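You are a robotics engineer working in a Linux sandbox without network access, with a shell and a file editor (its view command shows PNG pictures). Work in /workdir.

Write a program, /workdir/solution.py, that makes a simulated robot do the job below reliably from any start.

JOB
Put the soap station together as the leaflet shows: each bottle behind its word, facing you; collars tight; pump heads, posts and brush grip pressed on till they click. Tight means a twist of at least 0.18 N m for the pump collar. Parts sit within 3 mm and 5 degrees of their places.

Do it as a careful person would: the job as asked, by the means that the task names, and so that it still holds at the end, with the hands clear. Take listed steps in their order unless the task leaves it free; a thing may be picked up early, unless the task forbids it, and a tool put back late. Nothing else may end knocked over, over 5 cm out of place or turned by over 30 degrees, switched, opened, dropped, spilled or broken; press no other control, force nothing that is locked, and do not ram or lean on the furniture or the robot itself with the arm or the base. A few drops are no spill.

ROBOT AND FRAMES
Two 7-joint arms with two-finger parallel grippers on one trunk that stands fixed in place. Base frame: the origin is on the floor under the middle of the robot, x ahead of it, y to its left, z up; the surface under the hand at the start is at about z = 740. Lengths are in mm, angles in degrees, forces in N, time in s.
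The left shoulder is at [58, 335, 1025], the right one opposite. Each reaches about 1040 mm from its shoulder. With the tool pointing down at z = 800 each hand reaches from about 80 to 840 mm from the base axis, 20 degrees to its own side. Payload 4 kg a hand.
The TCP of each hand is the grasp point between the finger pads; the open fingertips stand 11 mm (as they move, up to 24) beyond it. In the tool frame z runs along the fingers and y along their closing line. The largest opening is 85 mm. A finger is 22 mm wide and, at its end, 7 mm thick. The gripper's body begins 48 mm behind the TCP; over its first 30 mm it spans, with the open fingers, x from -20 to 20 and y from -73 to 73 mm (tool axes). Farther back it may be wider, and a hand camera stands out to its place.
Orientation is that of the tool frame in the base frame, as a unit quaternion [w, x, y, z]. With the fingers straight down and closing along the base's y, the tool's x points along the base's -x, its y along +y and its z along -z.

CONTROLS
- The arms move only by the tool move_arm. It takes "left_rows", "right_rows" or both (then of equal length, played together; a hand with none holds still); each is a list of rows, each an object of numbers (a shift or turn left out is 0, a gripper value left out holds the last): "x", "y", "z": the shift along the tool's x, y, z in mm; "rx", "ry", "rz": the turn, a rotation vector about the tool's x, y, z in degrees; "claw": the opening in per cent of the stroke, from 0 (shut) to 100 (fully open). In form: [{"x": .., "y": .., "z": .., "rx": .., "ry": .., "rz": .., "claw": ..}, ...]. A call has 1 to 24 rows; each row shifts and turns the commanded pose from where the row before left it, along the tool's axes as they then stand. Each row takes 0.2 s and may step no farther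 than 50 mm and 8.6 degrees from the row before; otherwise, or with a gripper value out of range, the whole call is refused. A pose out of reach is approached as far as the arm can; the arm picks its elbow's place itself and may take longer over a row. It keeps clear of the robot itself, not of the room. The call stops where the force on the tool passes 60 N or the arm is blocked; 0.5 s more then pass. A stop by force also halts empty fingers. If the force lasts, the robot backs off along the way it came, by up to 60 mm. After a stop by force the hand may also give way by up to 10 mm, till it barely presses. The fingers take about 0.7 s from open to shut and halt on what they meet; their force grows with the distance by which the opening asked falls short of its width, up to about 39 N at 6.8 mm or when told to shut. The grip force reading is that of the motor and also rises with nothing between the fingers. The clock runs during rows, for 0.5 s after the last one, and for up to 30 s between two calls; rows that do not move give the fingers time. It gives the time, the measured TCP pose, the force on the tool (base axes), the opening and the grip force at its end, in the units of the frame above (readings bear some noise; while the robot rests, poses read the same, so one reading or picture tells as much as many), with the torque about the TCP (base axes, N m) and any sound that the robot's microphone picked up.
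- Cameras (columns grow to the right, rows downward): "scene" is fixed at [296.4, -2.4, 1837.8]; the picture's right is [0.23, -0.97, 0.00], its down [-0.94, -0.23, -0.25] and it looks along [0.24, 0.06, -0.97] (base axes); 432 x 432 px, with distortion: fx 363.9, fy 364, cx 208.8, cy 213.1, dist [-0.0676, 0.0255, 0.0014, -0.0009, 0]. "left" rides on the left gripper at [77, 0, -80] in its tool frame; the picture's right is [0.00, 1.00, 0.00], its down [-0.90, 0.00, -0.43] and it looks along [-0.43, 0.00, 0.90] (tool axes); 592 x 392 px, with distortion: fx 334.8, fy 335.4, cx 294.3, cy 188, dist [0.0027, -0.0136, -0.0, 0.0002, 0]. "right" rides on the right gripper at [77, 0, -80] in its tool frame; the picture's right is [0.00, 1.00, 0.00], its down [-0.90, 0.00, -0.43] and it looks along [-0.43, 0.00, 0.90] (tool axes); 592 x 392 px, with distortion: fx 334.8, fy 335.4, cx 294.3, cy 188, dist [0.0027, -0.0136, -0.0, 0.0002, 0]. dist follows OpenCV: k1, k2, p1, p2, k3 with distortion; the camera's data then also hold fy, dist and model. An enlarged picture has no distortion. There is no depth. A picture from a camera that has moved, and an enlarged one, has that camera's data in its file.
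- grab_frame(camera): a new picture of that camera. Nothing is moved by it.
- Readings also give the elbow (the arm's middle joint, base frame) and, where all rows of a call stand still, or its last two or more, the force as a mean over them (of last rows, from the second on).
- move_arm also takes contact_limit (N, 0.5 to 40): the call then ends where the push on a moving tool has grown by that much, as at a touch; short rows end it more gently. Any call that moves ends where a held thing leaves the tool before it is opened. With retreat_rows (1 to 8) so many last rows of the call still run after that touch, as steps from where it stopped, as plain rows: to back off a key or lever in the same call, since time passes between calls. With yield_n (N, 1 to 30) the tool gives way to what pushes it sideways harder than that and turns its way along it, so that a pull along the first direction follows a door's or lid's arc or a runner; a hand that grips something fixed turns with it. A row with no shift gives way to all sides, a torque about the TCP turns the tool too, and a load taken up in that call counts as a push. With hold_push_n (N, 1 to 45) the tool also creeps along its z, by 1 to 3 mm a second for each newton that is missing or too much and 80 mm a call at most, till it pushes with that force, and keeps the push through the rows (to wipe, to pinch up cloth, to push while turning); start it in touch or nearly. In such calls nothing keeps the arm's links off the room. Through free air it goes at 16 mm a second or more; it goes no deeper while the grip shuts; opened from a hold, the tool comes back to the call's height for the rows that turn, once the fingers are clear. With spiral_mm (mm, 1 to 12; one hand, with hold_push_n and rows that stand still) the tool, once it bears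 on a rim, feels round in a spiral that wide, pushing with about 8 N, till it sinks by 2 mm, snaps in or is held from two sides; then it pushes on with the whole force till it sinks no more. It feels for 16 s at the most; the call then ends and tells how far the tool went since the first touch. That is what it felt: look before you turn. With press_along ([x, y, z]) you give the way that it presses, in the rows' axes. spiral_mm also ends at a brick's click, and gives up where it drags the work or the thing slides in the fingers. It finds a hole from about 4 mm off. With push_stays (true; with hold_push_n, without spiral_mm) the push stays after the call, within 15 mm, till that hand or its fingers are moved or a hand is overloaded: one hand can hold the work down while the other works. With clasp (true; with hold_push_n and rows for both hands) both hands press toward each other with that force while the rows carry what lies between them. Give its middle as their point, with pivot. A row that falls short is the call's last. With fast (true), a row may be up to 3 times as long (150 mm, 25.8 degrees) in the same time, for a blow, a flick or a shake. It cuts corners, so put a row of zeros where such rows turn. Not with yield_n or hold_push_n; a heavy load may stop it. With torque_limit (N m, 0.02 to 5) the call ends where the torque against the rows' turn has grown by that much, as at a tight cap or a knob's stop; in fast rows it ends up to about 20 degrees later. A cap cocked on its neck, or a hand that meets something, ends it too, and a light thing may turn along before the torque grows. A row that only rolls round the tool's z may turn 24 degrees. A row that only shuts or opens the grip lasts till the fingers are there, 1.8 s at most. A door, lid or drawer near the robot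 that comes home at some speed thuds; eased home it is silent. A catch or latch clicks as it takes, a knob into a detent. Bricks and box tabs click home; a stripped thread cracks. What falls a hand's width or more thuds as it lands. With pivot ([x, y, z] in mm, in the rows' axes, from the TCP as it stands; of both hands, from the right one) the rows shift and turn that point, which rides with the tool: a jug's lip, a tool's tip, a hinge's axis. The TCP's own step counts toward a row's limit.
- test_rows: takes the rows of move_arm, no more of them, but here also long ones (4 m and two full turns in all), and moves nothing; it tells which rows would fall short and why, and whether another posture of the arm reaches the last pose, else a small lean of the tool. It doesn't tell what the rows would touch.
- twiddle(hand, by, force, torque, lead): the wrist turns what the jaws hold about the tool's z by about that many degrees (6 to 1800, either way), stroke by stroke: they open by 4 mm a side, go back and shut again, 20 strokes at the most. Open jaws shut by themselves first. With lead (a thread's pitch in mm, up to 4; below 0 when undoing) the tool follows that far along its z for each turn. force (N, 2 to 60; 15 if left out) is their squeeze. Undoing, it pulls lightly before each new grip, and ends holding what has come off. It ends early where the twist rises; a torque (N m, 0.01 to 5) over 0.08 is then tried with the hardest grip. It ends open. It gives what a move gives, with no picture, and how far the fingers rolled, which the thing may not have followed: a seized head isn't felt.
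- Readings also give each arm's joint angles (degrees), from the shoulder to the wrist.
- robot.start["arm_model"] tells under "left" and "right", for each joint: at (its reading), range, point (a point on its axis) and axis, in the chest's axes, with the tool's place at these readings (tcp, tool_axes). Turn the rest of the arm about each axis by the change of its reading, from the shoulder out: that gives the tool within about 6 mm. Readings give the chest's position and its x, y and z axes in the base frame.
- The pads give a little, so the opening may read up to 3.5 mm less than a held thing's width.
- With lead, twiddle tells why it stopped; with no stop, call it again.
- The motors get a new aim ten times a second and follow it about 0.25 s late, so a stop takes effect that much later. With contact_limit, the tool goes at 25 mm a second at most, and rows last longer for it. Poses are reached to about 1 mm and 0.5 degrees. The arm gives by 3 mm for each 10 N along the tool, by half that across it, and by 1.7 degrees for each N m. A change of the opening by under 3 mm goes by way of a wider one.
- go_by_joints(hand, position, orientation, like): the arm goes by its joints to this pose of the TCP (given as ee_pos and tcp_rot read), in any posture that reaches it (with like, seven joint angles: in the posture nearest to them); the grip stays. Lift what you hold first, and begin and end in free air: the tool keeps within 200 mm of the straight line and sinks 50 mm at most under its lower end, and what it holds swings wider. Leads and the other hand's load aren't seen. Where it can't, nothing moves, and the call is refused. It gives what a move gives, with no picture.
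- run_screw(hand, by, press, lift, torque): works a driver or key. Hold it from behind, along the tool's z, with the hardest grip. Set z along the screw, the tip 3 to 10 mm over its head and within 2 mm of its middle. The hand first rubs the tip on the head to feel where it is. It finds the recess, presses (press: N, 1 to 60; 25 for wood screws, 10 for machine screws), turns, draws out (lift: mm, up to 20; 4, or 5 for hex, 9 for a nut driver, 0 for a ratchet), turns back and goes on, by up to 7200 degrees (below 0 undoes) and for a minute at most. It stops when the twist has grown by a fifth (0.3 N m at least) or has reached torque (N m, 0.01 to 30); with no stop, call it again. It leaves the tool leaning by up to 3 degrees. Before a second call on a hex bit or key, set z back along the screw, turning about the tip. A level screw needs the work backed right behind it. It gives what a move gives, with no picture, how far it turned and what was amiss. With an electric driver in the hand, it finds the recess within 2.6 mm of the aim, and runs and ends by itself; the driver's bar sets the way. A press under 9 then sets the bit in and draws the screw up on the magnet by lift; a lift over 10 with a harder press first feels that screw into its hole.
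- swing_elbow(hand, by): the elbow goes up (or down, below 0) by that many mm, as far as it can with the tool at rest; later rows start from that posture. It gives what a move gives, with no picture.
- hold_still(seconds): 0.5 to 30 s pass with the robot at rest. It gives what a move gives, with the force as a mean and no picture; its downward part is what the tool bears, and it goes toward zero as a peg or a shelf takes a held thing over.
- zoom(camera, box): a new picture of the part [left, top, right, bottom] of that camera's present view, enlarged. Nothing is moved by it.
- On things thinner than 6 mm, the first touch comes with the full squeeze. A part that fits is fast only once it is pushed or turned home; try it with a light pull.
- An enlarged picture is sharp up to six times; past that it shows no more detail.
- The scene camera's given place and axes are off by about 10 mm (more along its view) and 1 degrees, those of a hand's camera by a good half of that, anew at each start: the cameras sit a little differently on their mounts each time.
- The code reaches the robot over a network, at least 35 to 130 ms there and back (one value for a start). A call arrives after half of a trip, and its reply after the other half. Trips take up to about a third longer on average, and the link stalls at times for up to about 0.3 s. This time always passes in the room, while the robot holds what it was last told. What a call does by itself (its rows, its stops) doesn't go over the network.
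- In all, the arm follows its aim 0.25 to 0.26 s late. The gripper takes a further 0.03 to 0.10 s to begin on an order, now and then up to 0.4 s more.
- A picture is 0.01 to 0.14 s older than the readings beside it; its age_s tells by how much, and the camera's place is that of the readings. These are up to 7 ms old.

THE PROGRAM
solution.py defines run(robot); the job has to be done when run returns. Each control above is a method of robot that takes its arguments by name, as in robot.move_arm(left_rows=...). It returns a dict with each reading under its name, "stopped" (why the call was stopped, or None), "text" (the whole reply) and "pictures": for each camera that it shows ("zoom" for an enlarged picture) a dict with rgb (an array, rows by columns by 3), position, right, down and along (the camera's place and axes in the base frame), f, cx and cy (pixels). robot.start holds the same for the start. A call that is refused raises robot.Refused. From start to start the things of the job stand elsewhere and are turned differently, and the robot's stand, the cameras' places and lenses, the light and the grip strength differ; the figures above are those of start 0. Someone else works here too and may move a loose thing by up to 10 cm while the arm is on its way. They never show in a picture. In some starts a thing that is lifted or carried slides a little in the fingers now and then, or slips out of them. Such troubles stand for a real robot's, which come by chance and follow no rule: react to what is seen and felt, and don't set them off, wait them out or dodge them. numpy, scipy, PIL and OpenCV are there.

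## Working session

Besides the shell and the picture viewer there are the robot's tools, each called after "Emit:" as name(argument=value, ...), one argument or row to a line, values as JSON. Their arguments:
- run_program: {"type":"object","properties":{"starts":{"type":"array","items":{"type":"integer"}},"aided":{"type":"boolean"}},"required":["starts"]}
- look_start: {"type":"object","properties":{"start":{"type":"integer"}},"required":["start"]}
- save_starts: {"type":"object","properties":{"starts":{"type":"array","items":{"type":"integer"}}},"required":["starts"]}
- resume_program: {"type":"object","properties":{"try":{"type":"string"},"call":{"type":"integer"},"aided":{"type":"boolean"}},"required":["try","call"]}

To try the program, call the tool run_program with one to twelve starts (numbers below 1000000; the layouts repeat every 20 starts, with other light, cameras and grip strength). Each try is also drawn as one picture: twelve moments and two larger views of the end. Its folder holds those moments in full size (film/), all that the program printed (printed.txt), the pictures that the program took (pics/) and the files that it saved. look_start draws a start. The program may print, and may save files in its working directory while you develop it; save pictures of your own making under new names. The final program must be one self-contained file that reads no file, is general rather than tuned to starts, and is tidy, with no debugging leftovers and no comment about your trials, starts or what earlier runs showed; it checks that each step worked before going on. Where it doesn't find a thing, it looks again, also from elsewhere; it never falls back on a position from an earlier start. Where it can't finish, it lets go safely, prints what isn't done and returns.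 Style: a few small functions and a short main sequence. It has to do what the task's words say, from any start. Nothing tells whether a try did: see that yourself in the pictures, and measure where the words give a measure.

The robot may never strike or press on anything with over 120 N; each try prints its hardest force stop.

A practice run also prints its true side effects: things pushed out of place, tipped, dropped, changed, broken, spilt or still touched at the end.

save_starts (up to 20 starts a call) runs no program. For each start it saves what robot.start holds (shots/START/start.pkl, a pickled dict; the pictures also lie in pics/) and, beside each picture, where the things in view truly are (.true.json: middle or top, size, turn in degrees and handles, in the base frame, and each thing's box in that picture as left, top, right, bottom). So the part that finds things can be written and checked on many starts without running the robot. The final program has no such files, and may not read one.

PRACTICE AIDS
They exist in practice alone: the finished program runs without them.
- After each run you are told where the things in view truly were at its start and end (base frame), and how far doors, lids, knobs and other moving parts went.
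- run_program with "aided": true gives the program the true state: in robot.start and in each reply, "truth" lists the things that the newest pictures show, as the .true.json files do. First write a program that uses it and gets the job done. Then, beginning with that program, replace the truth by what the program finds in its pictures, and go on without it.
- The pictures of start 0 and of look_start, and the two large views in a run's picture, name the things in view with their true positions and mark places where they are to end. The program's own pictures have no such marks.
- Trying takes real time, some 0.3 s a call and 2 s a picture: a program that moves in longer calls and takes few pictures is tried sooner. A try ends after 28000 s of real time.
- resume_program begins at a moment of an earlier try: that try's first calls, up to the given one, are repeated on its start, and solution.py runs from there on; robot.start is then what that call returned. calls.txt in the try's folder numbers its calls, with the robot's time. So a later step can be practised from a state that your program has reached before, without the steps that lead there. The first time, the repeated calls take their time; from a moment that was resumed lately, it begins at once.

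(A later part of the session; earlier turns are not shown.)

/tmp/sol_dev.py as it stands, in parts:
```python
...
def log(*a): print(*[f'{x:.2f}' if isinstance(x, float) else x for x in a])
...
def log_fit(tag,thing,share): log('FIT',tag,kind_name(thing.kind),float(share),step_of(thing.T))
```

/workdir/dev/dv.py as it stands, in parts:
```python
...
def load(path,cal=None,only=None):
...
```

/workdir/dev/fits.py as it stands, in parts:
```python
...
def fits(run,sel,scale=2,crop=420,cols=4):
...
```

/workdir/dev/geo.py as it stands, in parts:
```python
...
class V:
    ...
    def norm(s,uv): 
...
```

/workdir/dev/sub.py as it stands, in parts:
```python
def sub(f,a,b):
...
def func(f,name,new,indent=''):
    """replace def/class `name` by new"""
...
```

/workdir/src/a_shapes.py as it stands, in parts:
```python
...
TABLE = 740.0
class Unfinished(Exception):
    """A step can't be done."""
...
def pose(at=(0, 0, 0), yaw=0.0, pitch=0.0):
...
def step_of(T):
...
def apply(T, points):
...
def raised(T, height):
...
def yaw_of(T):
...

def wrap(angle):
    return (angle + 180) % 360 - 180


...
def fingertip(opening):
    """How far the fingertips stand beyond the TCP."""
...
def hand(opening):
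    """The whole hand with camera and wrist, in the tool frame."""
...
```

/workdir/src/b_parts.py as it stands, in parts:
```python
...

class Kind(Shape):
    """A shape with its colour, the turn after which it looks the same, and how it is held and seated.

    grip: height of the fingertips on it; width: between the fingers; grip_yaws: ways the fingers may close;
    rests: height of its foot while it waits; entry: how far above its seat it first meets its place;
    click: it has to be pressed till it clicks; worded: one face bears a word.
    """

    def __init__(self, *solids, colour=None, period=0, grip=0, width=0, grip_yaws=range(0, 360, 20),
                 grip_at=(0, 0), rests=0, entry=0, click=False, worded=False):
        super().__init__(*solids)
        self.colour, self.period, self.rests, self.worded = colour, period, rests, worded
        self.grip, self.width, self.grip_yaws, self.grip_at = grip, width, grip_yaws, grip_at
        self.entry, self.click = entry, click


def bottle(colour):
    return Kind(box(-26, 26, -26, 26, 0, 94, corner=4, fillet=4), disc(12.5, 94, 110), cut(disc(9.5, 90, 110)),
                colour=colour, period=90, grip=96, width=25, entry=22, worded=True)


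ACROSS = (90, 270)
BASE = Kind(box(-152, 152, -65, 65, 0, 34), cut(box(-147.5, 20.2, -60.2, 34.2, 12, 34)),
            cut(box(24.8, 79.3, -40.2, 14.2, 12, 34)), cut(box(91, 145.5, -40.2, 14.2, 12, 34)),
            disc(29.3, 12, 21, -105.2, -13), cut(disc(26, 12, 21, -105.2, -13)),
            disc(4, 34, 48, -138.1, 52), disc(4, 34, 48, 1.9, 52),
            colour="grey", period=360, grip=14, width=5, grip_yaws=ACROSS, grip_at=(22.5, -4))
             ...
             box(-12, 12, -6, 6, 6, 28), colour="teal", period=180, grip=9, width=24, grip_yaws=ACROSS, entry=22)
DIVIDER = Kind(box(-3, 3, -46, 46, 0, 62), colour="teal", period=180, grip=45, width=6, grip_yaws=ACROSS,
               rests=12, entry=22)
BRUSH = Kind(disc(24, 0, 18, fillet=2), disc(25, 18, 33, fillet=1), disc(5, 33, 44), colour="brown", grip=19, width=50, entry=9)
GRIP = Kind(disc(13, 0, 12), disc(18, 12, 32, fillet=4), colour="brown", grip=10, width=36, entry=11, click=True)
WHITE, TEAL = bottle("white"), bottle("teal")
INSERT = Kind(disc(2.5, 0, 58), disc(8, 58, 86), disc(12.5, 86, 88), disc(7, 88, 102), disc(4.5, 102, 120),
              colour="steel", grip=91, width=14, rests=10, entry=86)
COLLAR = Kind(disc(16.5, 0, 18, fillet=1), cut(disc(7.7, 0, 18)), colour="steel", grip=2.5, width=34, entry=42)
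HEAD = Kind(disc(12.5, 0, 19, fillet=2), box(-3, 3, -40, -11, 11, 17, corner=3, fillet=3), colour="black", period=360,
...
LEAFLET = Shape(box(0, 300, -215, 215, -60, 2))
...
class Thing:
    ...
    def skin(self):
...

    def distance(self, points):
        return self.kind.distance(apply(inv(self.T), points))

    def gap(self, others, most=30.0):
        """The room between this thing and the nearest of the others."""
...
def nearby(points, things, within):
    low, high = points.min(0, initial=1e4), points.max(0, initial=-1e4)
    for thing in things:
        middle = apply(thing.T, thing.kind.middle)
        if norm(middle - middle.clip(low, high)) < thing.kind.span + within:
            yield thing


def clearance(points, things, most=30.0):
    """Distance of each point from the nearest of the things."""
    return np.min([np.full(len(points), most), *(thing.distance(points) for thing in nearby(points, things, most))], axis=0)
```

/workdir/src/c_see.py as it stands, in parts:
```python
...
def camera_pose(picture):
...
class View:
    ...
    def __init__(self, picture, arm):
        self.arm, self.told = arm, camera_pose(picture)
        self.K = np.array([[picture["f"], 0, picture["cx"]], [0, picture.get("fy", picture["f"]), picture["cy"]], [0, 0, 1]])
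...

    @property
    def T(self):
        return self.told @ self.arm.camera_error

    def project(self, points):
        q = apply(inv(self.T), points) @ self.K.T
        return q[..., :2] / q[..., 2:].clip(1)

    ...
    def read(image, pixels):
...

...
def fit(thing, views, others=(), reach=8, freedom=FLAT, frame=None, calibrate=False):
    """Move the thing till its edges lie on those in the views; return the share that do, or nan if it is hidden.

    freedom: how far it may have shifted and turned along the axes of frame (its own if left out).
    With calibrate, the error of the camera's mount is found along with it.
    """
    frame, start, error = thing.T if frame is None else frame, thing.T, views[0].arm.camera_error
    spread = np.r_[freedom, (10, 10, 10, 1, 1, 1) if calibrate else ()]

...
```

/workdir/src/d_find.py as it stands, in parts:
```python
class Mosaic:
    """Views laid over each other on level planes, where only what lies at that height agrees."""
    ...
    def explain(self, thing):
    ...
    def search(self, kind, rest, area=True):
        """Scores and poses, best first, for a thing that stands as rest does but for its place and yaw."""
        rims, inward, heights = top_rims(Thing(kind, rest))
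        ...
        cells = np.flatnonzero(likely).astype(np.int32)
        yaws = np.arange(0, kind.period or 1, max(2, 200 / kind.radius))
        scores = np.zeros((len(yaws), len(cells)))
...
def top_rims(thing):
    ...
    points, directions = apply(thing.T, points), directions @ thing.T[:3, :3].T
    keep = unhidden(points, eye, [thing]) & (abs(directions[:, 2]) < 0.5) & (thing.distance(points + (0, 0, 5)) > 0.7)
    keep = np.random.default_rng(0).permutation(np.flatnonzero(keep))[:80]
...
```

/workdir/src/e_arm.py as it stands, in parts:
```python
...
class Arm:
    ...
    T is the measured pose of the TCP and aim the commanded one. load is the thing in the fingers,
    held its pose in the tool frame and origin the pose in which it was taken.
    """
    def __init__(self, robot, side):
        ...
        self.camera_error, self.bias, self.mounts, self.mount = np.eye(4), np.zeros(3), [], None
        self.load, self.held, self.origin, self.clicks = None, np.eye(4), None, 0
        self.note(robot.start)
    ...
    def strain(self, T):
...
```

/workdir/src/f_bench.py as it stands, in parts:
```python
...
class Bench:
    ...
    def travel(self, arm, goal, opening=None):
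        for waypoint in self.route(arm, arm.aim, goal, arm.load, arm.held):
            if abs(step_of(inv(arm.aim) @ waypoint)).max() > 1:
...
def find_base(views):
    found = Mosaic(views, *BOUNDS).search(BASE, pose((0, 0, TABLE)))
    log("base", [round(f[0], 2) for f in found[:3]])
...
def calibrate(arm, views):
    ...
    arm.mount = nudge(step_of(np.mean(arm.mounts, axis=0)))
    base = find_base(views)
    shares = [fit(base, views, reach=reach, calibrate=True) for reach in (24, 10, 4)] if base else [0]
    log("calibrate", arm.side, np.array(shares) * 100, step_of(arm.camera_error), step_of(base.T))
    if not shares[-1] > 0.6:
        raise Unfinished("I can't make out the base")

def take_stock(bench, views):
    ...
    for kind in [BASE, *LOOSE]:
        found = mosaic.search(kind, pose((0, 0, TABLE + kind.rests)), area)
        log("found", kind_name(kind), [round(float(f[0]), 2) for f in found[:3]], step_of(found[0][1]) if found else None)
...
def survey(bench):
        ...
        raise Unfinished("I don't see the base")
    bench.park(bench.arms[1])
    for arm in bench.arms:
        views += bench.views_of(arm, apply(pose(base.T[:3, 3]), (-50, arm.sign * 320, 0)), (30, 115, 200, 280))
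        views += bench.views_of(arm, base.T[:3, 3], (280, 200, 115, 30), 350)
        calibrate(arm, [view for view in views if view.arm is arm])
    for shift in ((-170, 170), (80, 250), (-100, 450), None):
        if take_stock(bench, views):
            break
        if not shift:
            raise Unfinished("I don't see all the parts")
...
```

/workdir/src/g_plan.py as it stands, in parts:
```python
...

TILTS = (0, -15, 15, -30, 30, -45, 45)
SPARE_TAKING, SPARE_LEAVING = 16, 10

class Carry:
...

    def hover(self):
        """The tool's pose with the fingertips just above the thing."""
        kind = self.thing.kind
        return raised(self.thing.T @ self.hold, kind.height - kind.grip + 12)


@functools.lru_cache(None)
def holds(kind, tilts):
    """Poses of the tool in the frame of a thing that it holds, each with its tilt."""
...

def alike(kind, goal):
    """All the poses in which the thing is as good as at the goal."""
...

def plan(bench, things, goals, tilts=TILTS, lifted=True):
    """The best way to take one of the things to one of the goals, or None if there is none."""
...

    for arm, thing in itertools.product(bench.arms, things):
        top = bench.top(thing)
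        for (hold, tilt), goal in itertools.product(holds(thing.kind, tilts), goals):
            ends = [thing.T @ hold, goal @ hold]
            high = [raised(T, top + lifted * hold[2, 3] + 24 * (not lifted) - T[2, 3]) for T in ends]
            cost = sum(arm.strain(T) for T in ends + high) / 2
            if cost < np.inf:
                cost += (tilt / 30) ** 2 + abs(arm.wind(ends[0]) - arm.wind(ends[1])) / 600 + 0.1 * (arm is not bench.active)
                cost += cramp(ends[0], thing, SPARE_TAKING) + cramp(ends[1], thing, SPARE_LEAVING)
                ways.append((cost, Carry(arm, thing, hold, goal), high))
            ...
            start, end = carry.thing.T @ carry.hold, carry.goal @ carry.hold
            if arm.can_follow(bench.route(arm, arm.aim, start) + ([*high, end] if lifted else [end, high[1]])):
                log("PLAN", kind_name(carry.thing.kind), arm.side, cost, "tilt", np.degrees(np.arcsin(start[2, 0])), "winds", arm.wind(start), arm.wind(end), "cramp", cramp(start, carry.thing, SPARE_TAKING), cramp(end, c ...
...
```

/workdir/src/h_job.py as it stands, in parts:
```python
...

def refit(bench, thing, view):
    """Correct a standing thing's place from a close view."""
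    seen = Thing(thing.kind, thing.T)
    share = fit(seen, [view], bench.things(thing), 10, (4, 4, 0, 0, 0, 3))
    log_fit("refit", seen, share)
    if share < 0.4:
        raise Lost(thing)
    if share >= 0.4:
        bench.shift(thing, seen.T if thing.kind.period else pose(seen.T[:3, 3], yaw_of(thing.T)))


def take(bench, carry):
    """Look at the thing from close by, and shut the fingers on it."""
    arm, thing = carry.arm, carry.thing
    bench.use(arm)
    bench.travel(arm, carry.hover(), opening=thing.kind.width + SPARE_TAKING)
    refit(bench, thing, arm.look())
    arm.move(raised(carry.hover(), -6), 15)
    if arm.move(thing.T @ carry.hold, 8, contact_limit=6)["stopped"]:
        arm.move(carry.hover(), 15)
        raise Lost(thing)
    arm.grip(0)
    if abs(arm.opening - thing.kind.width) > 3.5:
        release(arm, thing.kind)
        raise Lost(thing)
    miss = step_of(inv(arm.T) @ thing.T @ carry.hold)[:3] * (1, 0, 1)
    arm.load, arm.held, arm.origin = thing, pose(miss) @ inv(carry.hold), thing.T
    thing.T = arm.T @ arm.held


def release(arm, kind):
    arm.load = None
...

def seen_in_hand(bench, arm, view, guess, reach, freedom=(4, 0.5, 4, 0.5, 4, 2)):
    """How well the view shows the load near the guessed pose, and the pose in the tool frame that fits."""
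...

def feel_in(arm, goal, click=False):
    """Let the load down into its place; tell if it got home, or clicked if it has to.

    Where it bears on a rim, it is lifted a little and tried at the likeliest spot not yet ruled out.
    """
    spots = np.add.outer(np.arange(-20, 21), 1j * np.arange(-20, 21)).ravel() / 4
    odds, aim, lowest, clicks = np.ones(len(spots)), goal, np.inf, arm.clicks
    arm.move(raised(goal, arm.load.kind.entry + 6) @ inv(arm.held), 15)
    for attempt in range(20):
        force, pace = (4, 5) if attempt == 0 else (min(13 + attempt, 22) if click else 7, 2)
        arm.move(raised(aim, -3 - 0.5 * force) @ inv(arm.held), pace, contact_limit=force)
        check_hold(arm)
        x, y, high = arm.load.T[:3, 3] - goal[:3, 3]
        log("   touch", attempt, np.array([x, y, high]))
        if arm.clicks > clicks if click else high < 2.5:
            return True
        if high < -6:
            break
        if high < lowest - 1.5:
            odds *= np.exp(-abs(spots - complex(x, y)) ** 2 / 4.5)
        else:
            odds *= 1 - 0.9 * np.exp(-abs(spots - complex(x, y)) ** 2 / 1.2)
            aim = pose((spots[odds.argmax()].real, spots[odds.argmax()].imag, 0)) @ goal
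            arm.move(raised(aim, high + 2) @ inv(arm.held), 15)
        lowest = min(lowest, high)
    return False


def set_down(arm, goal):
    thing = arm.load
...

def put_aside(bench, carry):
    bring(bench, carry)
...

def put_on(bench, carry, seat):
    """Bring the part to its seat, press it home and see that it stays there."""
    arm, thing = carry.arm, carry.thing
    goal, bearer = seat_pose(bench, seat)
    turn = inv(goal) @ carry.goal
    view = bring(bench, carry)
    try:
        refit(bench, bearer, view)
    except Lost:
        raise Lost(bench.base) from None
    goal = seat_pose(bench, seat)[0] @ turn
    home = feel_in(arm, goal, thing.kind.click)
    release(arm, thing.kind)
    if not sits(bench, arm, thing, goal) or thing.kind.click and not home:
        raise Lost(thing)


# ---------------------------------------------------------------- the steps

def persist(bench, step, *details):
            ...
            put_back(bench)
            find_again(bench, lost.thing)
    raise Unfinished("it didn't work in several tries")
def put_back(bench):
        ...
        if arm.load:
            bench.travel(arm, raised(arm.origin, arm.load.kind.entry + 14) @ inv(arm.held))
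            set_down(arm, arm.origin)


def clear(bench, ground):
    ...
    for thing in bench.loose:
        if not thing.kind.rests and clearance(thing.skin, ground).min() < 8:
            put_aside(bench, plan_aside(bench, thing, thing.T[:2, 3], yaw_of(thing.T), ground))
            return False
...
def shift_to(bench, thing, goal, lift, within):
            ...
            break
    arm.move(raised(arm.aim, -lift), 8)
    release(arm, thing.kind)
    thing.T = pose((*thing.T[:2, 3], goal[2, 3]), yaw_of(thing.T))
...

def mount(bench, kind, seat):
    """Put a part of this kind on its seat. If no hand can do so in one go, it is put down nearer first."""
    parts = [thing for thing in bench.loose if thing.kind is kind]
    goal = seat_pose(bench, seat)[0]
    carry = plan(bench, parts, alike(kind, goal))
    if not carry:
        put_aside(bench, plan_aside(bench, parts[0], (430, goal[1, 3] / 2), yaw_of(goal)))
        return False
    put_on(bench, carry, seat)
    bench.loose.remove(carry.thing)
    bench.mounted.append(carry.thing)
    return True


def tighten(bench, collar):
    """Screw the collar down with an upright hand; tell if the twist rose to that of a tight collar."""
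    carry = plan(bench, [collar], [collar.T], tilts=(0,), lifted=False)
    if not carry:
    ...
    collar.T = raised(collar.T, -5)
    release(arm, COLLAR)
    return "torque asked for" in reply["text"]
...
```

```bash
cd /workdir && for f in dev/dv.py dev/lg.py dev/fits.py dev/pics.py dev/sub.py dev/xlib.py dev/t6.py; do echo "#### $f"; cat $f; done; ls runs; ls runs/016_start64
```

```text
#### dev/dv.py
import sys,pickle,time,glob
sys.path.insert(0,'/workdir/dev')
src=''.join(open(f).read() for f in sorted(glob.glob('/workdir/src/[a-y]_*.py')))
src+='''
def log(*a): print(*[f'{x:.2f}' if isinstance(x, float) else x for x in a])
def kind_name(k): return next(n for n, v in globals().items() if v is k and n.isupper())
def log_reply(*a): pass
def log_picture(*a): pass
def log_fit(tag,thing,share): log('FIT',tag,kind_name(thing.kind),float(share),step_of(thing.T))
'''
open('/tmp/sol_dev.py','w').write(src); sys.path.insert(0,'/tmp')
import sol_dev
from sol_dev import *
from show import sheet
np.set_printoptions(precision=2,suppress=True,linewidth=180)
class FA:
    def __init__(s,side='left'): s.camera_error=np.eye(4); s.opening=85; s.T=np.eye(4); s.side=side; s.mounts=[np.eye(4)]
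def records(path):
    out=[]
    with open(path,'rb') as f:
        while True:
            try: r=pickle.load(f)
            except EOFError: break
            out+=r if isinstance(r,list) else [r]
    return out
def load(path,cal=None,only=None):
    S=[s for s in records(path) if 'pic' in s]; arms={k:FA(k) for k in('left','right')}
    for k in arms:
        if cal=='run':
            c=[s['cal'] for s in S if s['side']==k]
            if c and abs(c[-1]-np.eye(4)).max()>0: arms[k].camera_error=c[-1]
            else:
                l=[l for l in open(path.replace('snaps.pk','log.txt')) if 'calibrate '+k in l]
                if l: arms[k].camera_error=nudge(np.array(l[-1].split('[')[2].split(']')[0].split(),float))
        elif cal: arms[k].camera_error=nudge(np.array(cal[k]))
    V=[]
    for i,s in enumerate(S):
        if only is not None and i not in only: V.append(None); continue
        a=arms[s['side']]; a.T=s['T']; a.opening=s['w']; v=View(s['pic'],a); v.rgb=s['pic']['rgb']; v.tag=s['tag']; v.side=s['side']; v.truth=s.get('truth'); v.tool=s['T']; v.t=s.get('t'); V.append(v)
    return V,arms
NAMES={'soap station base':BASE,'sponge grate':GRATE,'sponge divider':DIVIDER,'brush head':BRUSH,'brush grip':GRIP,'white soap bottle':WHITE,'teal soap bottle':TEAL,'pump insert':INSERT,'pump collar':COLLAR,'pump head':HEAD,'rail post':POST,'cloth rail':RAIL}
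KN={v:k for k,v in NAMES.items()}
def true_things(truth):
    out=[]
    for t in truth:
        if t['name'] in NAMES:
            k=NAMES[t['name']]; T=pose((*t['centre'][:2],t['centre'][2]-t['size'][2]/2),t['yaw'])
            if k is HEAD: T=T@pose((0,14.6,0))
            th=Thing(k,T); th.name=t['name']
            if not any(o.kind is k and norm(o.T[:3,3]-T[:3,3])<6 for o in out): out.append(th)
    return out
def undist(v): return (np.exp(v.image)-20).clip(0,255).astype(np.uint8)
def overlay(v,things,scale=1,others=(),crop=None,mask=False):
    im=undist(v)
    if mask: im=(im*(.6+.4*v.free[...,None])+(1-v.free[...,None])*np.array([0,0,60])).clip(0,255).astype(np.uint8)
    im=cv2.resize(im,None,fx=scale,fy=scale,interpolation=cv2.INTER_CUBIC)
    for t in things:
        P,_=visible_edges(t,v,[o for o in list(things)+list(others) if o is not t])
        for p in (v.project(apply(t.T,P))+.5)*scale-.5: cv2.circle(im,(int(p[0]*16),int(p[1]*16)),12,(255,0,0),-1,cv2.LINE_AA,4)
    if crop:
        t=things[0]; c=(v.project(apply(t.T,[0,0,getattr(t.kind,'height',0)*.7]))*scale).astype(int).clip(0,np.array(im.shape[1::-1])-1); im=cv2.copyMakeBorder(im,crop,crop,crop,crop,0); im=im[c[1]+crop//2:c[1]+crop//2*3,c[0]+crop//2:c[0]+crop//2*3]
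    return im
#### dev/lg.py
#!/usr/bin/env python3
# brief log: lg.py run [from] [to] [drop-regex] ; env V=1 shows moves too
import sys,re,os,glob
run=glob.glob(f'/workdir/runs/*{sys.argv[1]}')[-1] if not os.path.isdir(sys.argv[1]) else sys.argv[1]
a=float(sys.argv[2]) if len(sys.argv)>2 else 0; b=float(sys.argv[3]) if len(sys.argv)>3 else 1e9; drop=sys.argv[4] if len(sys.argv)>4 else None
V=os.environ.get('V'); K=os.environ.get('K')
for l in open(run+'/log.txt'):
    try: t=float(l.split()[0])
    except: continue
    if not a<=t<=b: continue
    l=re.sub(r' +',' ',l.strip()).replace('[ ','[').replace('np.float64','')
    l=re.sub(r'; the commanded pose now lies[^\'"]*','',l).replace('the force on the tool changed by as much as was asked','TOUCH')
    l=re.sub(r'stopped in row \d+ \(\w+ hand\): ','',l)
    if not V:
        if re.match(r'\d+ (move|picture) ',l) or 'every row is in reach' in l: continue
        if re.match(r'\d+ [lr] \[',l):
            if "['" not in l and '["' not in l: continue
            l=re.sub(r' j \[[^\]]*\]','',l)
            if re.search(r"\[['\"]TOUCH['\"]\]$",l): continue
    if drop and re.search(drop,l): continue
    if K and not re.search(K,l): continue
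    print(l[:int(os.environ.get('W',190))])
#### dev/fits.py
import sys; sys.path.insert(0,'/workdir/dev')
from dv import *
def fits(run,sel,scale=2,crop=420,cols=4):
    path=glob.glob(f'/workdir/runs/*{run}')[-1]+'/snaps.pk'
    R=records(path); P=[r for r in R if 'pic' in r]; F=[r for r in R if 'fit' in r and sel(r,P[r['n']]['t'])]
    V,arms=load(path,'run',{f['n'] for f in F})
    ims=[overlay(V[f['n']],[Thing(getattr(sol_dev,f['kind']),f['T'])],scale,crop=crop) for f in F]
    sheet(ims,[f"{P[f['n']]['t']:.0f} #{f['n']} {f['fit']} {f['kind']} {f['share']:.2f}" for f in F],'/tmp/m.png',cols)
if __name__=='__main__':
    a,b=float(sys.argv[2]),float(sys.argv[3]); import re
    fits(sys.argv[1],lambda r,t:a<=t<=b and re.search(sys.argv[4] if len(sys.argv)>4 else '',r['fit']+' '+r['kind']),*[float(x) if '.' in x else int(x) for x in sys.argv[5:]])
#### dev/pics.py
import sys; sys.path.insert(0,'/workdir/dev')
from dv import *
# pics.py cols scale run:t0:t1 ... -> /tmp/m.png raw pictures
cols,scale=int(sys.argv[1]),float(sys.argv[2]); ims=[];names=[]
for a in sys.argv[3:]:
    run,t0,t1=a.split(':'); P=[r for r in records(glob.glob(f'/workdir/runs/*{run}')[-1]+'/snaps.pk') if 'pic' in r]
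    for i,r in enumerate(P):
        if float(t0)<=r['t']<=float(t1): ims.append(cv2.resize(r['pic']['rgb'],None,fx=scale,fy=scale,interpolation=cv2.INTER_AREA if scale<1 else cv2.INTER_CUBIC)); names.append(f"{run[-2:]} t{r['t']:.0f} #{i}")
sheet(ims,names,'/tmp/m.png',cols)
#### dev/sub.py
def sub(f,a,b):
    f='/workdir/src/'+f; s=open(f).read(); assert s.count(a)==1,(f,a,s.count(a)); open(f,'w').write(s.replace(a,b))
def tail(f,marker,new):
    f='/workdir/src/'+f; s=open(f).read(); open(f,'w').write(s[:s.index(marker)]+new)
def func(f,name,new,indent=''):
    """replace def/class `name` by new"""
    import re
    f='/workdir/src/'+f; s=open(f).read()
    m=re.search(r'^'+indent+r'(def|class) '+name+r'\b.*?(?=^\n*'+(indent+r'(def |@)|^\n*' if indent else '')+r'[^\s]|\Z)',s[:] ,re.S|re.M)
    i=m.start(); body=s[i:].split('\n'); n=1
    while n<len(body) and (not body[n].strip() or body[n].startswith(indent+' ')): n+=1
    while not body[n-1].strip(): n-=1
    open(f,'w').write(s[:i]+new.strip('\n')+'\n'+'\n'.join(body[n:]))
#### dev/xlib.py


def dev_bench(robot, run):
    """bench from truth + calibration of an earlier run"""
    bench = Bench(robot)
    for arm in bench.arms:
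        l = [l for l in open(f'/workdir/runs/{run}/log.txt') if 'calibrate ' + arm.side in l][-1]
        arm.camera_error = nudge(np.array(l.split('[')[2].split(']')[0].split(), float))
    truth = {}
    for arm in bench.arms:
        arm.grip(arm.opening + 10 if arm.opening > 1 else 0)
        arm.move(raised(arm.aim, max(0, 1060 - arm.T[2, 3])))
    for arm in bench.arms: bench.park(arm)
    views = []
    for arm in bench.arms:
        for at in ((560, arm.sign * 300, TABLE), (560, 0, TABLE)):
            for wind in (40, 220):
                views += bench.views_of(arm, at, [wind])
                for t in _S['truth']:
                    if t['name'] in _N: truth[t['name'], tuple(np.round(np.array(t['centre']) / 10))] = t
        arm.mount = nudge(step_of(np.mean(arm.mounts, axis=0)))
    things = []
    for t in truth.values():
        k = _N[t['name']]; T = pose((*t['centre'][:2], t['centre'][2] - (24 if k is BASE else k.height / 2)), t['yaw'] if k.period else 0)
        if k is HEAD: T = T @ pose((0, 14.6, 0))
        if not any(o.kind is k and norm(o.T[:3, 3] - T[:3, 3]) < 6 for o in things): things.append(Thing(k, T))
    bench.base = next(t for t in things if t.kind is BASE); things.remove(bench.base)
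    on = lambda t: FOOTPRINT.distance(apply(inv(bench.base.T), [[*t.T[:2, 3], TABLE + 9]]))[0] < 0
    bench.mounted = sorted([t for t in things if on(t)], key=lambda t: t.T[2, 3]); bench.loose = [t for t in things if not on(t)]
    mosaic = Mosaic(views, *BOUNDS); bare, area = mosaic.table()
    bench.fixed = [leaflet(mosaic, bare, bench.base)]; bench.spots = free_spots(mosaic, bare, things)
    log('dev bench', [kind_name(t.kind) for t in bench.mounted], [kind_name(t.kind) for t in bench.loose])
    return bench
def tr(robot, side, *names):
    robot.grab_frame(camera=side); log('TRUTH', [(t['name'], t['centre'], t['yaw'], t['tilt']) for t in _S['truth'] if t['name'] in names and t['centre'][2] > 790])
#### dev/t6.py
import sys; sys.path.insert(0,'/workdir/dev')
from dv import *
SL=[(d,0) for d in (0,4,8,12,16,21,27)]+[(2,a) for a in (-16,-8,8,16)]
def sih(view,kind,guess,reach,freedom):
    seen=Thing(kind,view.tool@guess); s=fit(seen,[view],(),reach,freedom,frame=view.tool); return np.nan_to_num(s),inv(view.tool)@seen.T
def tp(v,kind,near):
    c=apply(near,(0,-14.6*(kind is HEAD),kind.height/2)); ts=[t for t in v.truth or [] if NAMES.get(t['name']) is kind]
    if not ts: return None
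    t=min(ts,key=lambda t:norm(c-t['centre'])); return apply(inv(v.tool),t['centre']),wrap(t['yaw']-yaw_of(v.tool)),t['tilt']
out=[]
for path in sorted(glob.glob('/workdir/runs/'+sys.argv[1]+'/snaps.pk')):
    F=[r for r in records(path) if 'fit' in r]
    C=[(F[i-1],F[i],F[i+1]) for i in range(1,len(F)-2) if F[i-1]['fit']=='refit' and all(F[i+k]['fit']=='hand' for k in range(3))]
    if not C: continue
    V,arms=load(path,'run',{f['n'] for c in C for f in c[1:]})
    for r,a,b in C:
        kind=getattr(sol_dev,a['kind']); v1,v2=V[a['n']],V[b['n']]
        th=Thing(kind,r['T']); s0=fit(th,[v1],(),10,(3,3,0,0,0,3)); old=inv(v1.tool)@th.T
        down=-v2.tool[2,:3]; t0=time.time()
        fs=[sih(v2,kind,nudge([*d*down,0,l,0])@old,10,(3,.5,3,.5,3,3)) for d,l in SL]
        share,new=max(fs,key=lambda f:f[0])
        tight=lambda v,p:sih(v,kind,p,3,[.5]*6)[0]
        gain=share-tight(v2,old); loss=tight(v1,old)-tight(v1,new)
        t1,t2=tp(v1,kind,th.T),tp(v2,kind,v2.tool@new)
        true=np.r_[t2[0]-t1[0],wrap(t2[1]-t1[1]),t2[2]] if t1 and t2 else np.zeros(5)
        c=(0,0,kind.height/2); est=np.r_[apply(new,c)-apply(old,c),step_of(inv(old)@new)[5],norm(step_of(inv(old)@new)[3:5])]
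        real=norm(true[[0,2]])>2.2 or abs(true[3])>2.5 and kind.period or true[4]>2
        if real or min(gain,loss)>0.06: print(path[-16:-9],int(v2.t),a['kind'],'REAL' if real else '','s0 %.2f share %.2f gain %.2f loss %.2f'%(s0,share,gain,loss),'est',est.round(1),'true',true.round(1),flush=True)
        out.append(time.time()-t0)
print(len(out),np.mean(out))
002_start0
003_start4
004_start0
005_start0
006_start0
007_start4
008_start0
009_start20
009_start22
009_start23
009_start29
009_start34
009_start39
010_start19
010_start2
010_start8
010_start9
011_start40
011_start44
012_start0
013_start40
013_start41
013_start43
013_start58
014_start40
015_start40
016_start62
016_start64
016_start65
016_start66
016_start67
016_start69
016_start70
016_start71
016_start72
016_start73
016_start76
016_start79
calls.txt
film
film.png
log.txt
pics
printed.txt
snaps.pk
solution.py
```

View /workdir/start0/pics/000_scene.png

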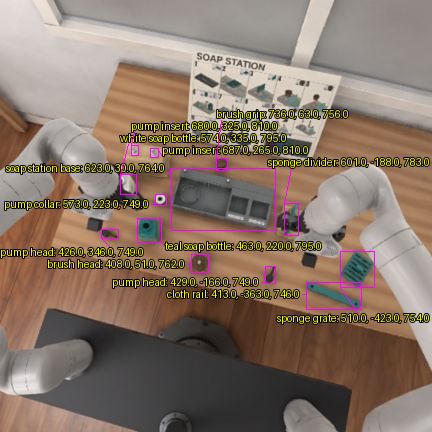

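```bash
cd /workdir && cp -r src /tmp/src_016
cat > /tmp/p1.py <<'E'
import sys; sys.path.insert(0,'/workdir/dev')
from sub import *
# ---- shapes
sub('a_shapes.py','''def wrap(angle):''','''def lean_of(T):
    """The angle between the pose's z axis and the upward vertical."""
    return np.degrees(np.arccos(T[2, 2].clip(-1, 1)))


def wrap(angle):''')
# ---- parts
func('b_parts.py','Kind','''
class Kind(Shape):
    """A shape with its colour, the turn after which it looks the same, and how it is held and seated.

    grip: height of the fingertips on it; width: between the fingers; grip_yaws: ways the fingers may close;
    holder: height of its foot in its holder; leans: how far it may have tipped over, if it fell;
    entry: how far above its seat it first meets its place; click: it has to be pressed till it clicks;
    worded: one face bears a word.
    """

    def __init__(self, *solids, colour, grip, width, period=0, grip_yaws=range(0, 360, 20), grip_at=(0, 0),
                 holder=0, leans=(), entry=0, click=False, worded=False):
        super().__init__(*solids)
        self.colour, self.period, self.holder, self.leans, self.worded = colour, period, holder, leans, worded
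        self.grip, self.width, self.grip_yaws, self.grip_at = grip, width, grip_yaws, grip_at
        self.entry, self.click = entry, click

    def resting(self, lean=0, level=0):
        """Its pose on a level above the table, tipped over by lean, with its middle over the origin."""
        T = pose(pitch=lean) @ pose((0, 0, -self.height / 2))
        return raised(T, TABLE + level - apply(T, self.skin)[:, 2].min())
''')
s=open('/workdir/src/b_parts.py').read()
s=s.replace('rests=','holder=')
s=s.replace('colour=colour, period=90, grip=96, width=25, entry=22, worded=True)','colour=colour, period=90, grip=66, width=52, grip_yaws=(0, 90, 180, 270), leans=(90,), entry=22, worded=True)')
s=s.replace('period=180, grip=45, width=6','period=180, grip=30, width=6')
s=s.replace('colour="brown", grip=19, width=50, entry=9)','colour="brown",\n             grip=15, width=50, leans=(90,), entry=9)')
s=s.replace('colour="brown", grip=10, width=36, entry=11, click=True)','colour="brown",\n            grip=4, width=36, leans=(90, 180), entry=11, click=True)')
s=s.replace('grip=91, width=14, holder=10, entry=86)','grip=91, width=14, holder=10, leans=(83.4,), entry=86)')
s=s.replace('colour="steel", grip=2.5, width=34, entry=42)','colour="steel",\n              grip=2.5, width=34, leans=(90,), entry=42)')
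s=s.replace('colour="steel", grip=75, width=15, holder=12, entry=14, click=True)','colour="steel",\n            grip=75, width=15, holder=12, leans=(90,), entry=14, click=True)')
open('/workdir/src/b_parts.py','w').write(s)
sub('b_parts.py','''    def distance(self, points):
        return self.kind''','''    @property
    def upright(self):
        return lean_of(self.T) < 30

    def distance(self, points):
        return self.kind''')
# ---- see
sub('c_see.py','self.arm, self.told = arm, camera_pose(picture)','self.arm, self.tool, self.told = arm, arm.T, camera_pose(picture)')
sub('c_see.py','''along the axes of frame (its own if left out).''','''along the axes of frame (the room's, at the thing, if left out).''')
sub('c_see.py','''    frame, start, error = thing.T if frame is None else frame, thing.T, views[0].arm.camera_error
''','''    start, error = thing.T, views[0].arm.camera_error
    frame = pose(start[:3, 3]) if frame is None else frame
''')
# ---- find
sub('d_find.py','''yaws = np.arange(0, kind.period or 1, max(2, 200 / kind.radius))''','''yaws = np.arange(0, 360 if lean_of(rest) > 30 else kind.period or 1, max(2, 200 / kind.span))''')
sub('d_find.py','''thing.distance(points + (0, 0, 5)) > 0.7''','''thing.distance(points + (0, 0, 8)) > 0.7''')
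sub('d_find.py','''for a thing that stands as rest does''','''for a thing that stands or lies as rest does''')
# ---- arm
sub('e_arm.py','''    held its pose in the tool frame and origin the pose in which it was taken.''','''    held its pose in the tool frame, sight a view that shows it held so, and origin the pose in which it was taken.''')
sub('e_arm.py','''self.load, self.held, self.origin, self.clicks = None, np.eye(4), None, 0''','''self.load, self.held, self.sight, self.origin, self.clicks = None, np.eye(4), None, None, 0''')
# ---- bench
func('f_bench.py','route','''
    def route(self, arm, goal):
        """Waypoints up, across and down that keep hand and load clear of all things. A load goes no higher than need be."""
        body = np.concatenate([hand(40).skin, *([apply(arm.held, arm.load.kind.skin)] if arm.load else [])])
        floor, things = TABLE + 8 if arm.load else self.top() - 12, self.things(arm.load)
        for height in range(780, 1150, 15):
            up, over = (raised(T, max(0, height - T[2, 3])) for T in (arm.aim, goal))
            sweep = (apply(raised(T, -12), body) for T in [up, *arm.path(up, over, 30, 12)])
            if all(points[:, 2].min() > floor and clearance(points, things).min() > 8 for points in sweep):
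                break
        return [up, over, goal]
''','    ')
sub('f_bench.py','self.route(arm, arm.aim, goal, arm.load, arm.held)','self.route(arm, goal)')
sub('f_bench.py','for reach in (24, 10, 4)]','for reach in (24, 12, 4)]')
sub('f_bench.py','Mosaic(views, *BOUNDS).search(BASE, pose((0, 0, TABLE)))','Mosaic(views, *BOUNDS).search(BASE, BASE.resting())')
sub('f_bench.py','mosaic.search(kind, pose((0, 0, TABLE + kind.rests)), area)','mosaic.search(kind, kind.resting(level=kind.holder), area)')
sub('f_bench.py','''    base = find_base(views)
    if not base:
        raise Unfinished("I don't see the base")
    bench.park(bench.arms[1])
''','''    bench.park(bench.arms[1])
    for wind in (30, 155, 280):
        views += bench.views_of(bench.arms[0], (590, 0, TABLE), [wind], 450)
        base = find_base(views)
        if base:
            break
    else:
        raise Unfinished("I don't see the base")
''')
func('f_bench.py','find_again','''
def sightings(bench, thing, views, within):
    """The poses near its last place in which the views show the thing, standing or fallen, each with its share."""
    kind, at = thing.kind, thing.T[:2, 3]
    others = bench.things(thing, *bench.mounted * (thing is bench.base))
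    mosaic = Mosaic(views, at - within, at + within)
    for other in others:
        if other.kind is LEAFLET or other not in bench.fixed and other is not bench.base and fit(
                Thing(other.kind, other.T), views, bench.things(thing, other), 3, (1, 1, 0, 0, 0, 1)) > 0.35:
            mosaic.explain(other)
    rests = [kind.resting(lean, level) for lean in (0, *kind.leans) for level in (0, 12, 34)]
    found = [way for rest in [kind.resting(level=kind.holder), *rests] for way in mosaic.search(kind, rest)[:2]]
    for score, T in [(1, thing.T), *sorted(found, key=lambda way: -way[0])[:8]]:
        seen = Thing(kind, T)
        share = fit(seen, views, others, reach=6)
        log_fit(f"again {score:.2f}", seen, share)
        if score > 0.12 and share > 0.5:
            yield share, seen.T


def find_again(bench, thing):
    """Look for a thing that was moved or dropped, ever farther round where it was last seen."""
    at, views = np.r_[thing.T[:2, 3], TABLE], []
    arm = min(bench.arms, key=lambda arm: norm(arm.shoulder - at))
    for winds, distance, within in (((40, 155, 270), 330, 200), ((220, 90), 450, 400)):
        views += bench.views_of(arm, at, winds, distance)
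        found = list(sightings(bench, thing, views, within))
        if found:
            bench.shift(thing, max(found, key=lambda way: way[0])[1])
            if thing.kind.worded and thing.upright:
                read_word(bench, thing, views)
            return
    raise Unfinished("I lost sight of a part")
''')
# ---- plan
sub('g_plan.py','''TILTS = (0, -15, 15, -30, 30, -45, 45)
''','')
sub('g_plan.py','''
    def hover(self):
        """The tool's pose with the fingertips just above the thing."""
        kind = self.thing.kind
        return raised(self.thing.T @ self.hold, kind.height - kind.grip + 12)
''','''

def fingertips_above(T, kind, height):
    """The tool's pose, raised if need be till its fingertips are at that height."""
    corners = [(side, 0, fingertip(kind.width)) for side in (-11, 11)]
    return raised(T, max(0, height - apply(T, corners)[:, 2].min()))


def hover(T, thing):
    return fingertips_above(T, thing.kind, thing.skin[:, 2].max() + 12)
''')
s=open('/workdir/src/g_plan.py').read()
i=s.index('@functools.lru_cache(None)\ndef holds'); j=s.index('def alike')
s=s[:i]+'''def slant(T):
    """How far the tool leans from straight down; endless if the fingers don't close on a level."""
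    return round(180 - lean_of(T)) if abs(T[2, 1]) < 0.05 else np.inf


def holds(thing, steepest):
    """Poses of the tool, in the thing's frame, in which the fingers can shut on it as it stands or lies."""
    kind, foot = thing.kind, thing.skin[:, 2].min()
    for yaw, tilt in itertools.product(kind.grip_yaws, range(-150, 151, 15)):
        height = kind.grip + abs(6 * np.cos(np.radians(tilt))) + abs(11 * np.sin(np.radians(tilt)))
        T = thing.T @ pose((*kind.grip_at, height), yaw, 180 + tilt) @ pose((0, 0, 6 - fingertip(kind.width)))
        T = fingertips_above(T, kind, foot + 2)
        if slant(T) <= steepest and Thing(hand(kind.width + SPARE_TAKING), T).gap([thing]) > 0.5:
            yield inv(thing.T) @ T


'''+s[j:]
open('/workdir/src/g_plan.py','w').write(s)
sub('g_plan.py','def plan(bench, things, goals, tilts=TILTS, lifted=True):','def plan(bench, things, goals, steepest=52, lifted=True):')
sub('g_plan.py','''    for arm, thing in itertools.product(bench.arms, things):
        top = bench.top(thing)
        for (hold, tilt), goal in itertools.product(holds(thing.kind, tilts), goals):
            ends = [thing.T @ hold, goal @ hold]
            high = [raised(T, top + lifted * hold[2, 3] + 24 * (not lifted) - T[2, 3]) for T in ends]
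            cost = sum(arm.strain(T) for T in ends + high) / 2
            if cost < np.inf:
                cost += (tilt / 30) ** 2 + abs(arm.wind(ends[0]) - arm.wind(ends[1])) / 600 + 0.1 * (arm is not bench.active)
''','''    for thing in things:
        top = bench.top(thing)
        for arm, hold, goal in itertools.product(bench.arms, holds(thing, steepest), goals):
            ends = [thing.T @ hold, goal @ hold]
            high = [raised(T, top + (max(hold[2, 3], 24) if lifted else 24) - T[2, 3]) for T in ends]
            cost = sum(arm.strain(T) for T in ends + high) / 2
            if cost < np.inf and slant(ends[1]) <= steepest:
                cost += sum((slant(T) / 30) ** 2 for T in ends) / 2
                cost += abs(arm.wind(ends[0]) - arm.wind(ends[1])) / 600 + 0.1 * (arm is not bench.active)
''')
sub('g_plan.py','bench.route(arm, arm.aim, start)','bench.route(arm, start)')
func('g_plan.py','plan_aside','''
def plan_aside(bench, thing, near, keep_off=()):
    """A way to put the thing down on a free spot of the table, as near to the given one as may be.

    It is stood up if it can stand; one that is upside down is laid on its side first.
    """
    kind, others = thing.kind, [*bench.things(thing), *keep_off]
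    rest = kind.resting(kind.leans[0] if kind.leans and (kind.holder or lean_of(thing.T) > 135) else 0)
    room = clearance(np.c_[bench.spots.real, bench.spots.imag, np.full(len(bench.spots), TABLE + 4)], others, 200)
    spots = bench.spots[room > norm(apply(rest, kind.skin)[:, :2], axis=1).max() + 25]
    for _ in range(6):
        if not len(spots):
            break
        spot = spots[abs(spots - complex(*near)).argmin()]
        carry = plan(bench, [thing], [pose((spot.real, spot.imag, 0), yaw) @ rest for yaw in range(0, 360, 30)])
        if carry:
            return carry
        spots = spots[abs(spots - spot) > 60]
    raise Unfinished("I find no free place to put a part down")
''')
sub('g_plan.py','thing.kind.rests','thing.kind.holder')
# ---- job
func('h_job.py','refit','''
def refit(bench, thing, view):
    """Correct a resting thing's place from a close view."""
    seen, turns = Thing(thing.kind, thing.T), bool(thing.kind.period) or not thing.upright
    share = fit(seen, [view], bench.things(thing), 10, (4, 4, 0, 0, 0, 3 * turns))
    log_fit("refit", seen, share)
    if share < 0.4:
        raise Lost(thing)
    if share >= 0.4:
        bench.shift(thing, seen.T)
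''')
func('h_job.py','take','''
def take(bench, carry):
    """Look at the thing from close by, and shut the fingers on it."""
    arm, thing = carry.arm, carry.thing
    bench.use(arm)
    bench.travel(arm, hover(thing.T @ carry.hold, thing), opening=thing.kind.width + SPARE_TAKING)
    refit(bench, thing, arm.look())
    grasp = thing.T @ carry.hold
    arm.move(raised(hover(grasp, thing), -6), 15)
    if arm.move(grasp, 8, contact_limit=6)["stopped"]:
        arm.move(hover(grasp, thing), 15)
        raise Lost(thing)
    arm.grip(0)
    if abs(arm.opening - thing.kind.width) > 3.5:
        release(arm, thing)
        raise Lost(thing)
    miss = step_of(inv(arm.T) @ grasp)[:3] * (1, 0, 1)
    arm.load, arm.held, arm.origin = thing, pose(miss) @ inv(carry.hold), thing.T
    arm.sight = arm.look()
''')
func('h_job.py','release','''
def release(arm, thing):
    arm.load = None
    arm.grip(thing.kind.width + SPARE_LEAVING)
    arm.move(hover(arm.aim, thing), 20)
''')
func('h_job.py','seen_in_hand','''
def seen_in_hand(view, kind, guess, reach=3, freedom=(0.5,) * 6):
    """How well the view shows a thing near a guessed pose in the tool frame, and the pose there that fits."""
    seen = Thing(kind, view.tool @ guess)
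    share = fit(seen, [view], (), reach, freedom, frame=view.tool)
    return np.nan_to_num(share), inv(view.tool) @ seen.T


def allow_for_slide(arm, view):
    """Note the load's new pose in the fingers, if the view clearly shows it elsewhere than the earlier one did."""
    kind, down = arm.load.kind, -arm.T[2, :3]
    slides = [pose(depth * down) for depth in range(0, 30, 4)] + [pose(2 * down, pitch=pitch) for pitch in (-16, -8, 8, 16)]
    share, held = max((seen_in_hand(view, kind, slide @ arm.held, 10, (3, 0.5, 3, 0.5, 3, 3)) for slide in slides),
                      key=lambda way: way[0])
    gain = share - seen_in_hand(view, kind, arm.held)[0]
    loss = seen_in_hand(arm.sight, kind, arm.held)[0] - seen_in_hand(arm.sight, kind, held)[0]
    log_fit("hand", Thing(kind, view.tool @ held), share)
    log("   slide", step_of(held @ inv(arm.held)), float(gain), float(loss))
    if min(gain, loss) > 0.18 and norm(apply(held, kind.skin) - apply(arm.held, kind.skin), axis=1).max() > 3.5:
        log("SLID")
        arm.held, arm.sight = held, view
''')
func('h_job.py','bring','''
def bring(bench, arm, goal):
    """Carry the load to just above the goal, and return the view from there."""
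    bench.travel(arm, raised(goal, arm.load.kind.entry + 20) @ inv(arm.held))
    view = arm.look()
    allow_for_slide(arm, view)
    return view
''')
func('h_job.py','feel_in','''
def feel_in(arm, goal, click=False):
    """Let the load down into its place; tell if it got home, or clicked if it has to.

    Where it bears on a rim, it is lifted a little and tried at the likeliest spot not yet ruled out.
    """
    spots = np.add.outer(np.arange(-20, 21), 1j * np.arange(-20, 21)).ravel() / 4
    odds, aim, lowest, clicks = np.ones(len(spots)), goal, np.inf, arm.clicks
    entry, force, pace = arm.load.kind.entry, 3.5, 2
    arm.move(raised(goal, entry + 12) @ inv(arm.held), 15)
    for attempt in range(16):
        arm.move(raised(aim, -3 - force / 2) @ inv(arm.held), pace, contact_limit=force)
        check_hold(arm)
        x, y, high = arm.load.T[:3, 3] - goal[:3, 3]
        log("   touch", attempt, np.array([x, y, high]))
        if arm.clicks > clicks if click else abs(high) < 4:
            return True
        if high < -3:
            break
        if high < lowest - 1.5:
            odds *= np.exp(-abs(spots - complex(x, y)) ** 2 / 4.5)
        else:
            odds *= 1 - 0.9 * np.exp(-abs(spots - complex(x, y)) ** 2 / 1.2)
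            aim = pose((spots[odds.argmax()].real, spots[odds.argmax()].imag, 0)) @ goal
            arm.move(raised(aim, high + 2) @ inv(arm.held), 15)
        lowest = min(lowest, high)
        force, pace = (min(14 + attempt, 22), 2) if click else (7 if high < entry - 3 else 4, 1)
    return False
''')
func('h_job.py','set_down','''
def set_down(bench, arm, goal):
    thing = arm.load
    bring(bench, arm, goal)
    feel_in(arm, goal)
    thing.T = goal
    release(arm, thing)
''')
func('h_job.py','put_aside','''
def put_aside(bench, thing, near, keep_off=()):
    carry = plan_aside(bench, thing, near, keep_off)
    take(bench, carry)
    set_down(bench, carry.arm, carry.goal)
    find_again(bench, thing)
''')
func('h_job.py','put_on','''
def put_on(bench, carry, seat):
    """Bring the part to its seat, press it home and see that it stays there."""
    arm, thing = carry.arm, carry.thing
    goal, bearer = seat_pose(bench, seat)
    take(bench, carry)
    view = bring(bench, arm, carry.goal)
    try:
        refit(bench, bearer, view)
    except Lost:
        raise Lost(bench.base) from None
    goal = seat_pose(bench, seat)[0] @ inv(goal) @ carry.goal
    if not feel_in(arm, goal, thing.kind.click):
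        raise Lost(thing)
    release(arm, thing)
    if not sits(bench, arm, thing, goal):
        raise Lost(thing)
''')
sub('h_job.py','''            bench.travel(arm, raised(arm.origin, arm.load.kind.entry + 14) @ inv(arm.held))
            set_down(arm, arm.origin)
''','''            set_down(bench, arm, arm.origin)
''')
sub('h_job.py','thing.kind.rests','thing.kind.holder')
sub('h_job.py','put_aside(bench, plan_aside(bench, thing, thing.T[:2, 3], yaw_of(thing.T), ground))','put_aside(bench, thing, thing.T[:2, 3], ground)')
sub('h_job.py','''    arm.move(raised(arm.aim, -lift), 8)
    release(arm, thing.kind)''','''    arm.move(raised(arm.aim, -lift), 8)
    release(arm, thing)''')
func('h_job.py','mount','''
def mount(bench, kind, seat):
    """Put a part of this kind on its seat. One that lies, or that no hand can bring in one go, is put down anew first."""
    parts = [thing for thing in bench.loose if thing.kind is kind]
    goal = seat_pose(bench, seat)[0]
    carry = plan(bench, [thing for thing in parts if thing.upright or kind.holder], alike(kind, goal))
    if not carry:
        put_aside(bench, parts[0], (430, goal[1, 3] / 2))
        return False
    put_on(bench, carry, seat)
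    bench.loose.remove(carry.thing)
    bench.mounted.append(carry.thing)
    return True
''')
sub('h_job.py','tilts=(0,)','steepest=0')
sub('h_job.py','release(arm, COLLAR)','release(arm, collar)')
E
python /tmp/p1.py && ./build.sh && python dev/lint.py; cat dev/t5.py
```

```text
1319 solution.py
unused edges {'corner'}
# offline planner test on the true layouts
import sys; sys.path.insert(0,'/workdir/dev')
from dv import *
from layouts import layout
class Rb:
    start={'chest position':[0,0,1025],'arm_model':{s:{'point':[0,[58,335*g,0]]} for s,g in(('left',1),('right',-1))},'t':0,
      **{s+k:v for s,g in(('left',1),('right',-1)) for k,v in(('_tcp_rot',[0,0,1,0]),('_ee_pos',[400,400*g,1050]),('_grip_width',85),('_joint angles',[0]*6+[100]))}}
    def test_rows(s,**k): return {'text':'ok'}
def make(k):
    b=Bench(Rb()); L=layout(k); th=true_things(L)
    th=sorted(th,key=lambda t:([BASE]+LOOSE).index(t.kind))
    for t in th: t.T[2,3]=TABLE+t.kind.rests
    b.base,*b.loose=th
    edge=max([b.base.T[0,3]+(110 if abs(abs(yaw_of(b.base.T))-90)<30 else 200)]+[t.T[0,3]+50 for t in b.loose if abs(t.T[1,3]-b.base.T[1,3]+30)<210])
    b.fixed=[holder(HOLDER,INSERT,th),holder(BOARD,POST,th),Thing(LEAFLET,pose((edge-10,b.base.T[1,3],TABLE),pitch=-65))]
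    X,Y=np.meshgrid(np.arange(-290,90,2)+10*round(b.base.T[0,3]/10),np.arange(-540,500,2)+10*round(b.base.T[1,3]/10)); b.spots=(X+1j*Y).ravel()
    return b
if __name__=='__main__':
  out=[]
  def lg(*a):
      if a[0]=='PLAN': out.append(f"{a[1][:4]}:{a[2][0]}{a[5]:.0f}/{a[3]:.1f}"+(f"!{a[-2]:.1f},{a[-1]:.1f}" if max(a[-2:])>1 else ''))
  sol_dev.log=lg
  for k in map(int,sys.argv[1:] or range(20)):
    b=make(k); t0=time.time(); out.clear()
    def do(c): c.thing.T=c.goal; b.active=c.arm
    try:
      if abs(wrap(yaw_of(b.base.T)+90))>12:
        poses,ground=plan_turn(b); out.append(f'pivot{poses[0][:2,3]-b.base.T[:2,3]}')
        for t in b.loose:
            if not t.kind.rests and clearance(t.skin,ground).min()<8: do(plan_aside(b,t,t.T[:2,3],yaw_of(t.T),ground))
        for g in poses:
            if abs(step_of(inv(g)@b.base.T)).max()>4:
                c=plan(b,[b.base],[g],lifted=False)
                if c: do(c)
                else: out.append('NOBASE'); b.base.T=g
        out.append('|')
      for name,kind,seat in STEPS:
        parts=[t for t in b.loose if t.kind is kind]
        for n in range(3):
            goal=seat_pose(b,seat)[0]; c=plan(b,parts,alike(kind,goal))
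            if c: break
            out.append('RELAY'); do(plan_aside(b,parts[0],(430,goal[1,3]/2),yaw_of(goal)))
        do(c); t=c.thing
        b.loose.remove(t); b.mounted.append(t)
        if kind is COLLAR:
            if not plan(b,[t],[t.T],(0,),False): out.append('NOTWIDDLE')
            t.T=raised(t.T,-5)
    except Unfinished as e: out.append('FAIL '+str(e))
    print(k,f'{time.time()-t0:.0f}s',' '.join(o for o in out if ':' not in o or float(o.split('/')[1].split('!')[0])>1.2 or o[:4] in('BASE',)),flush=True)
```

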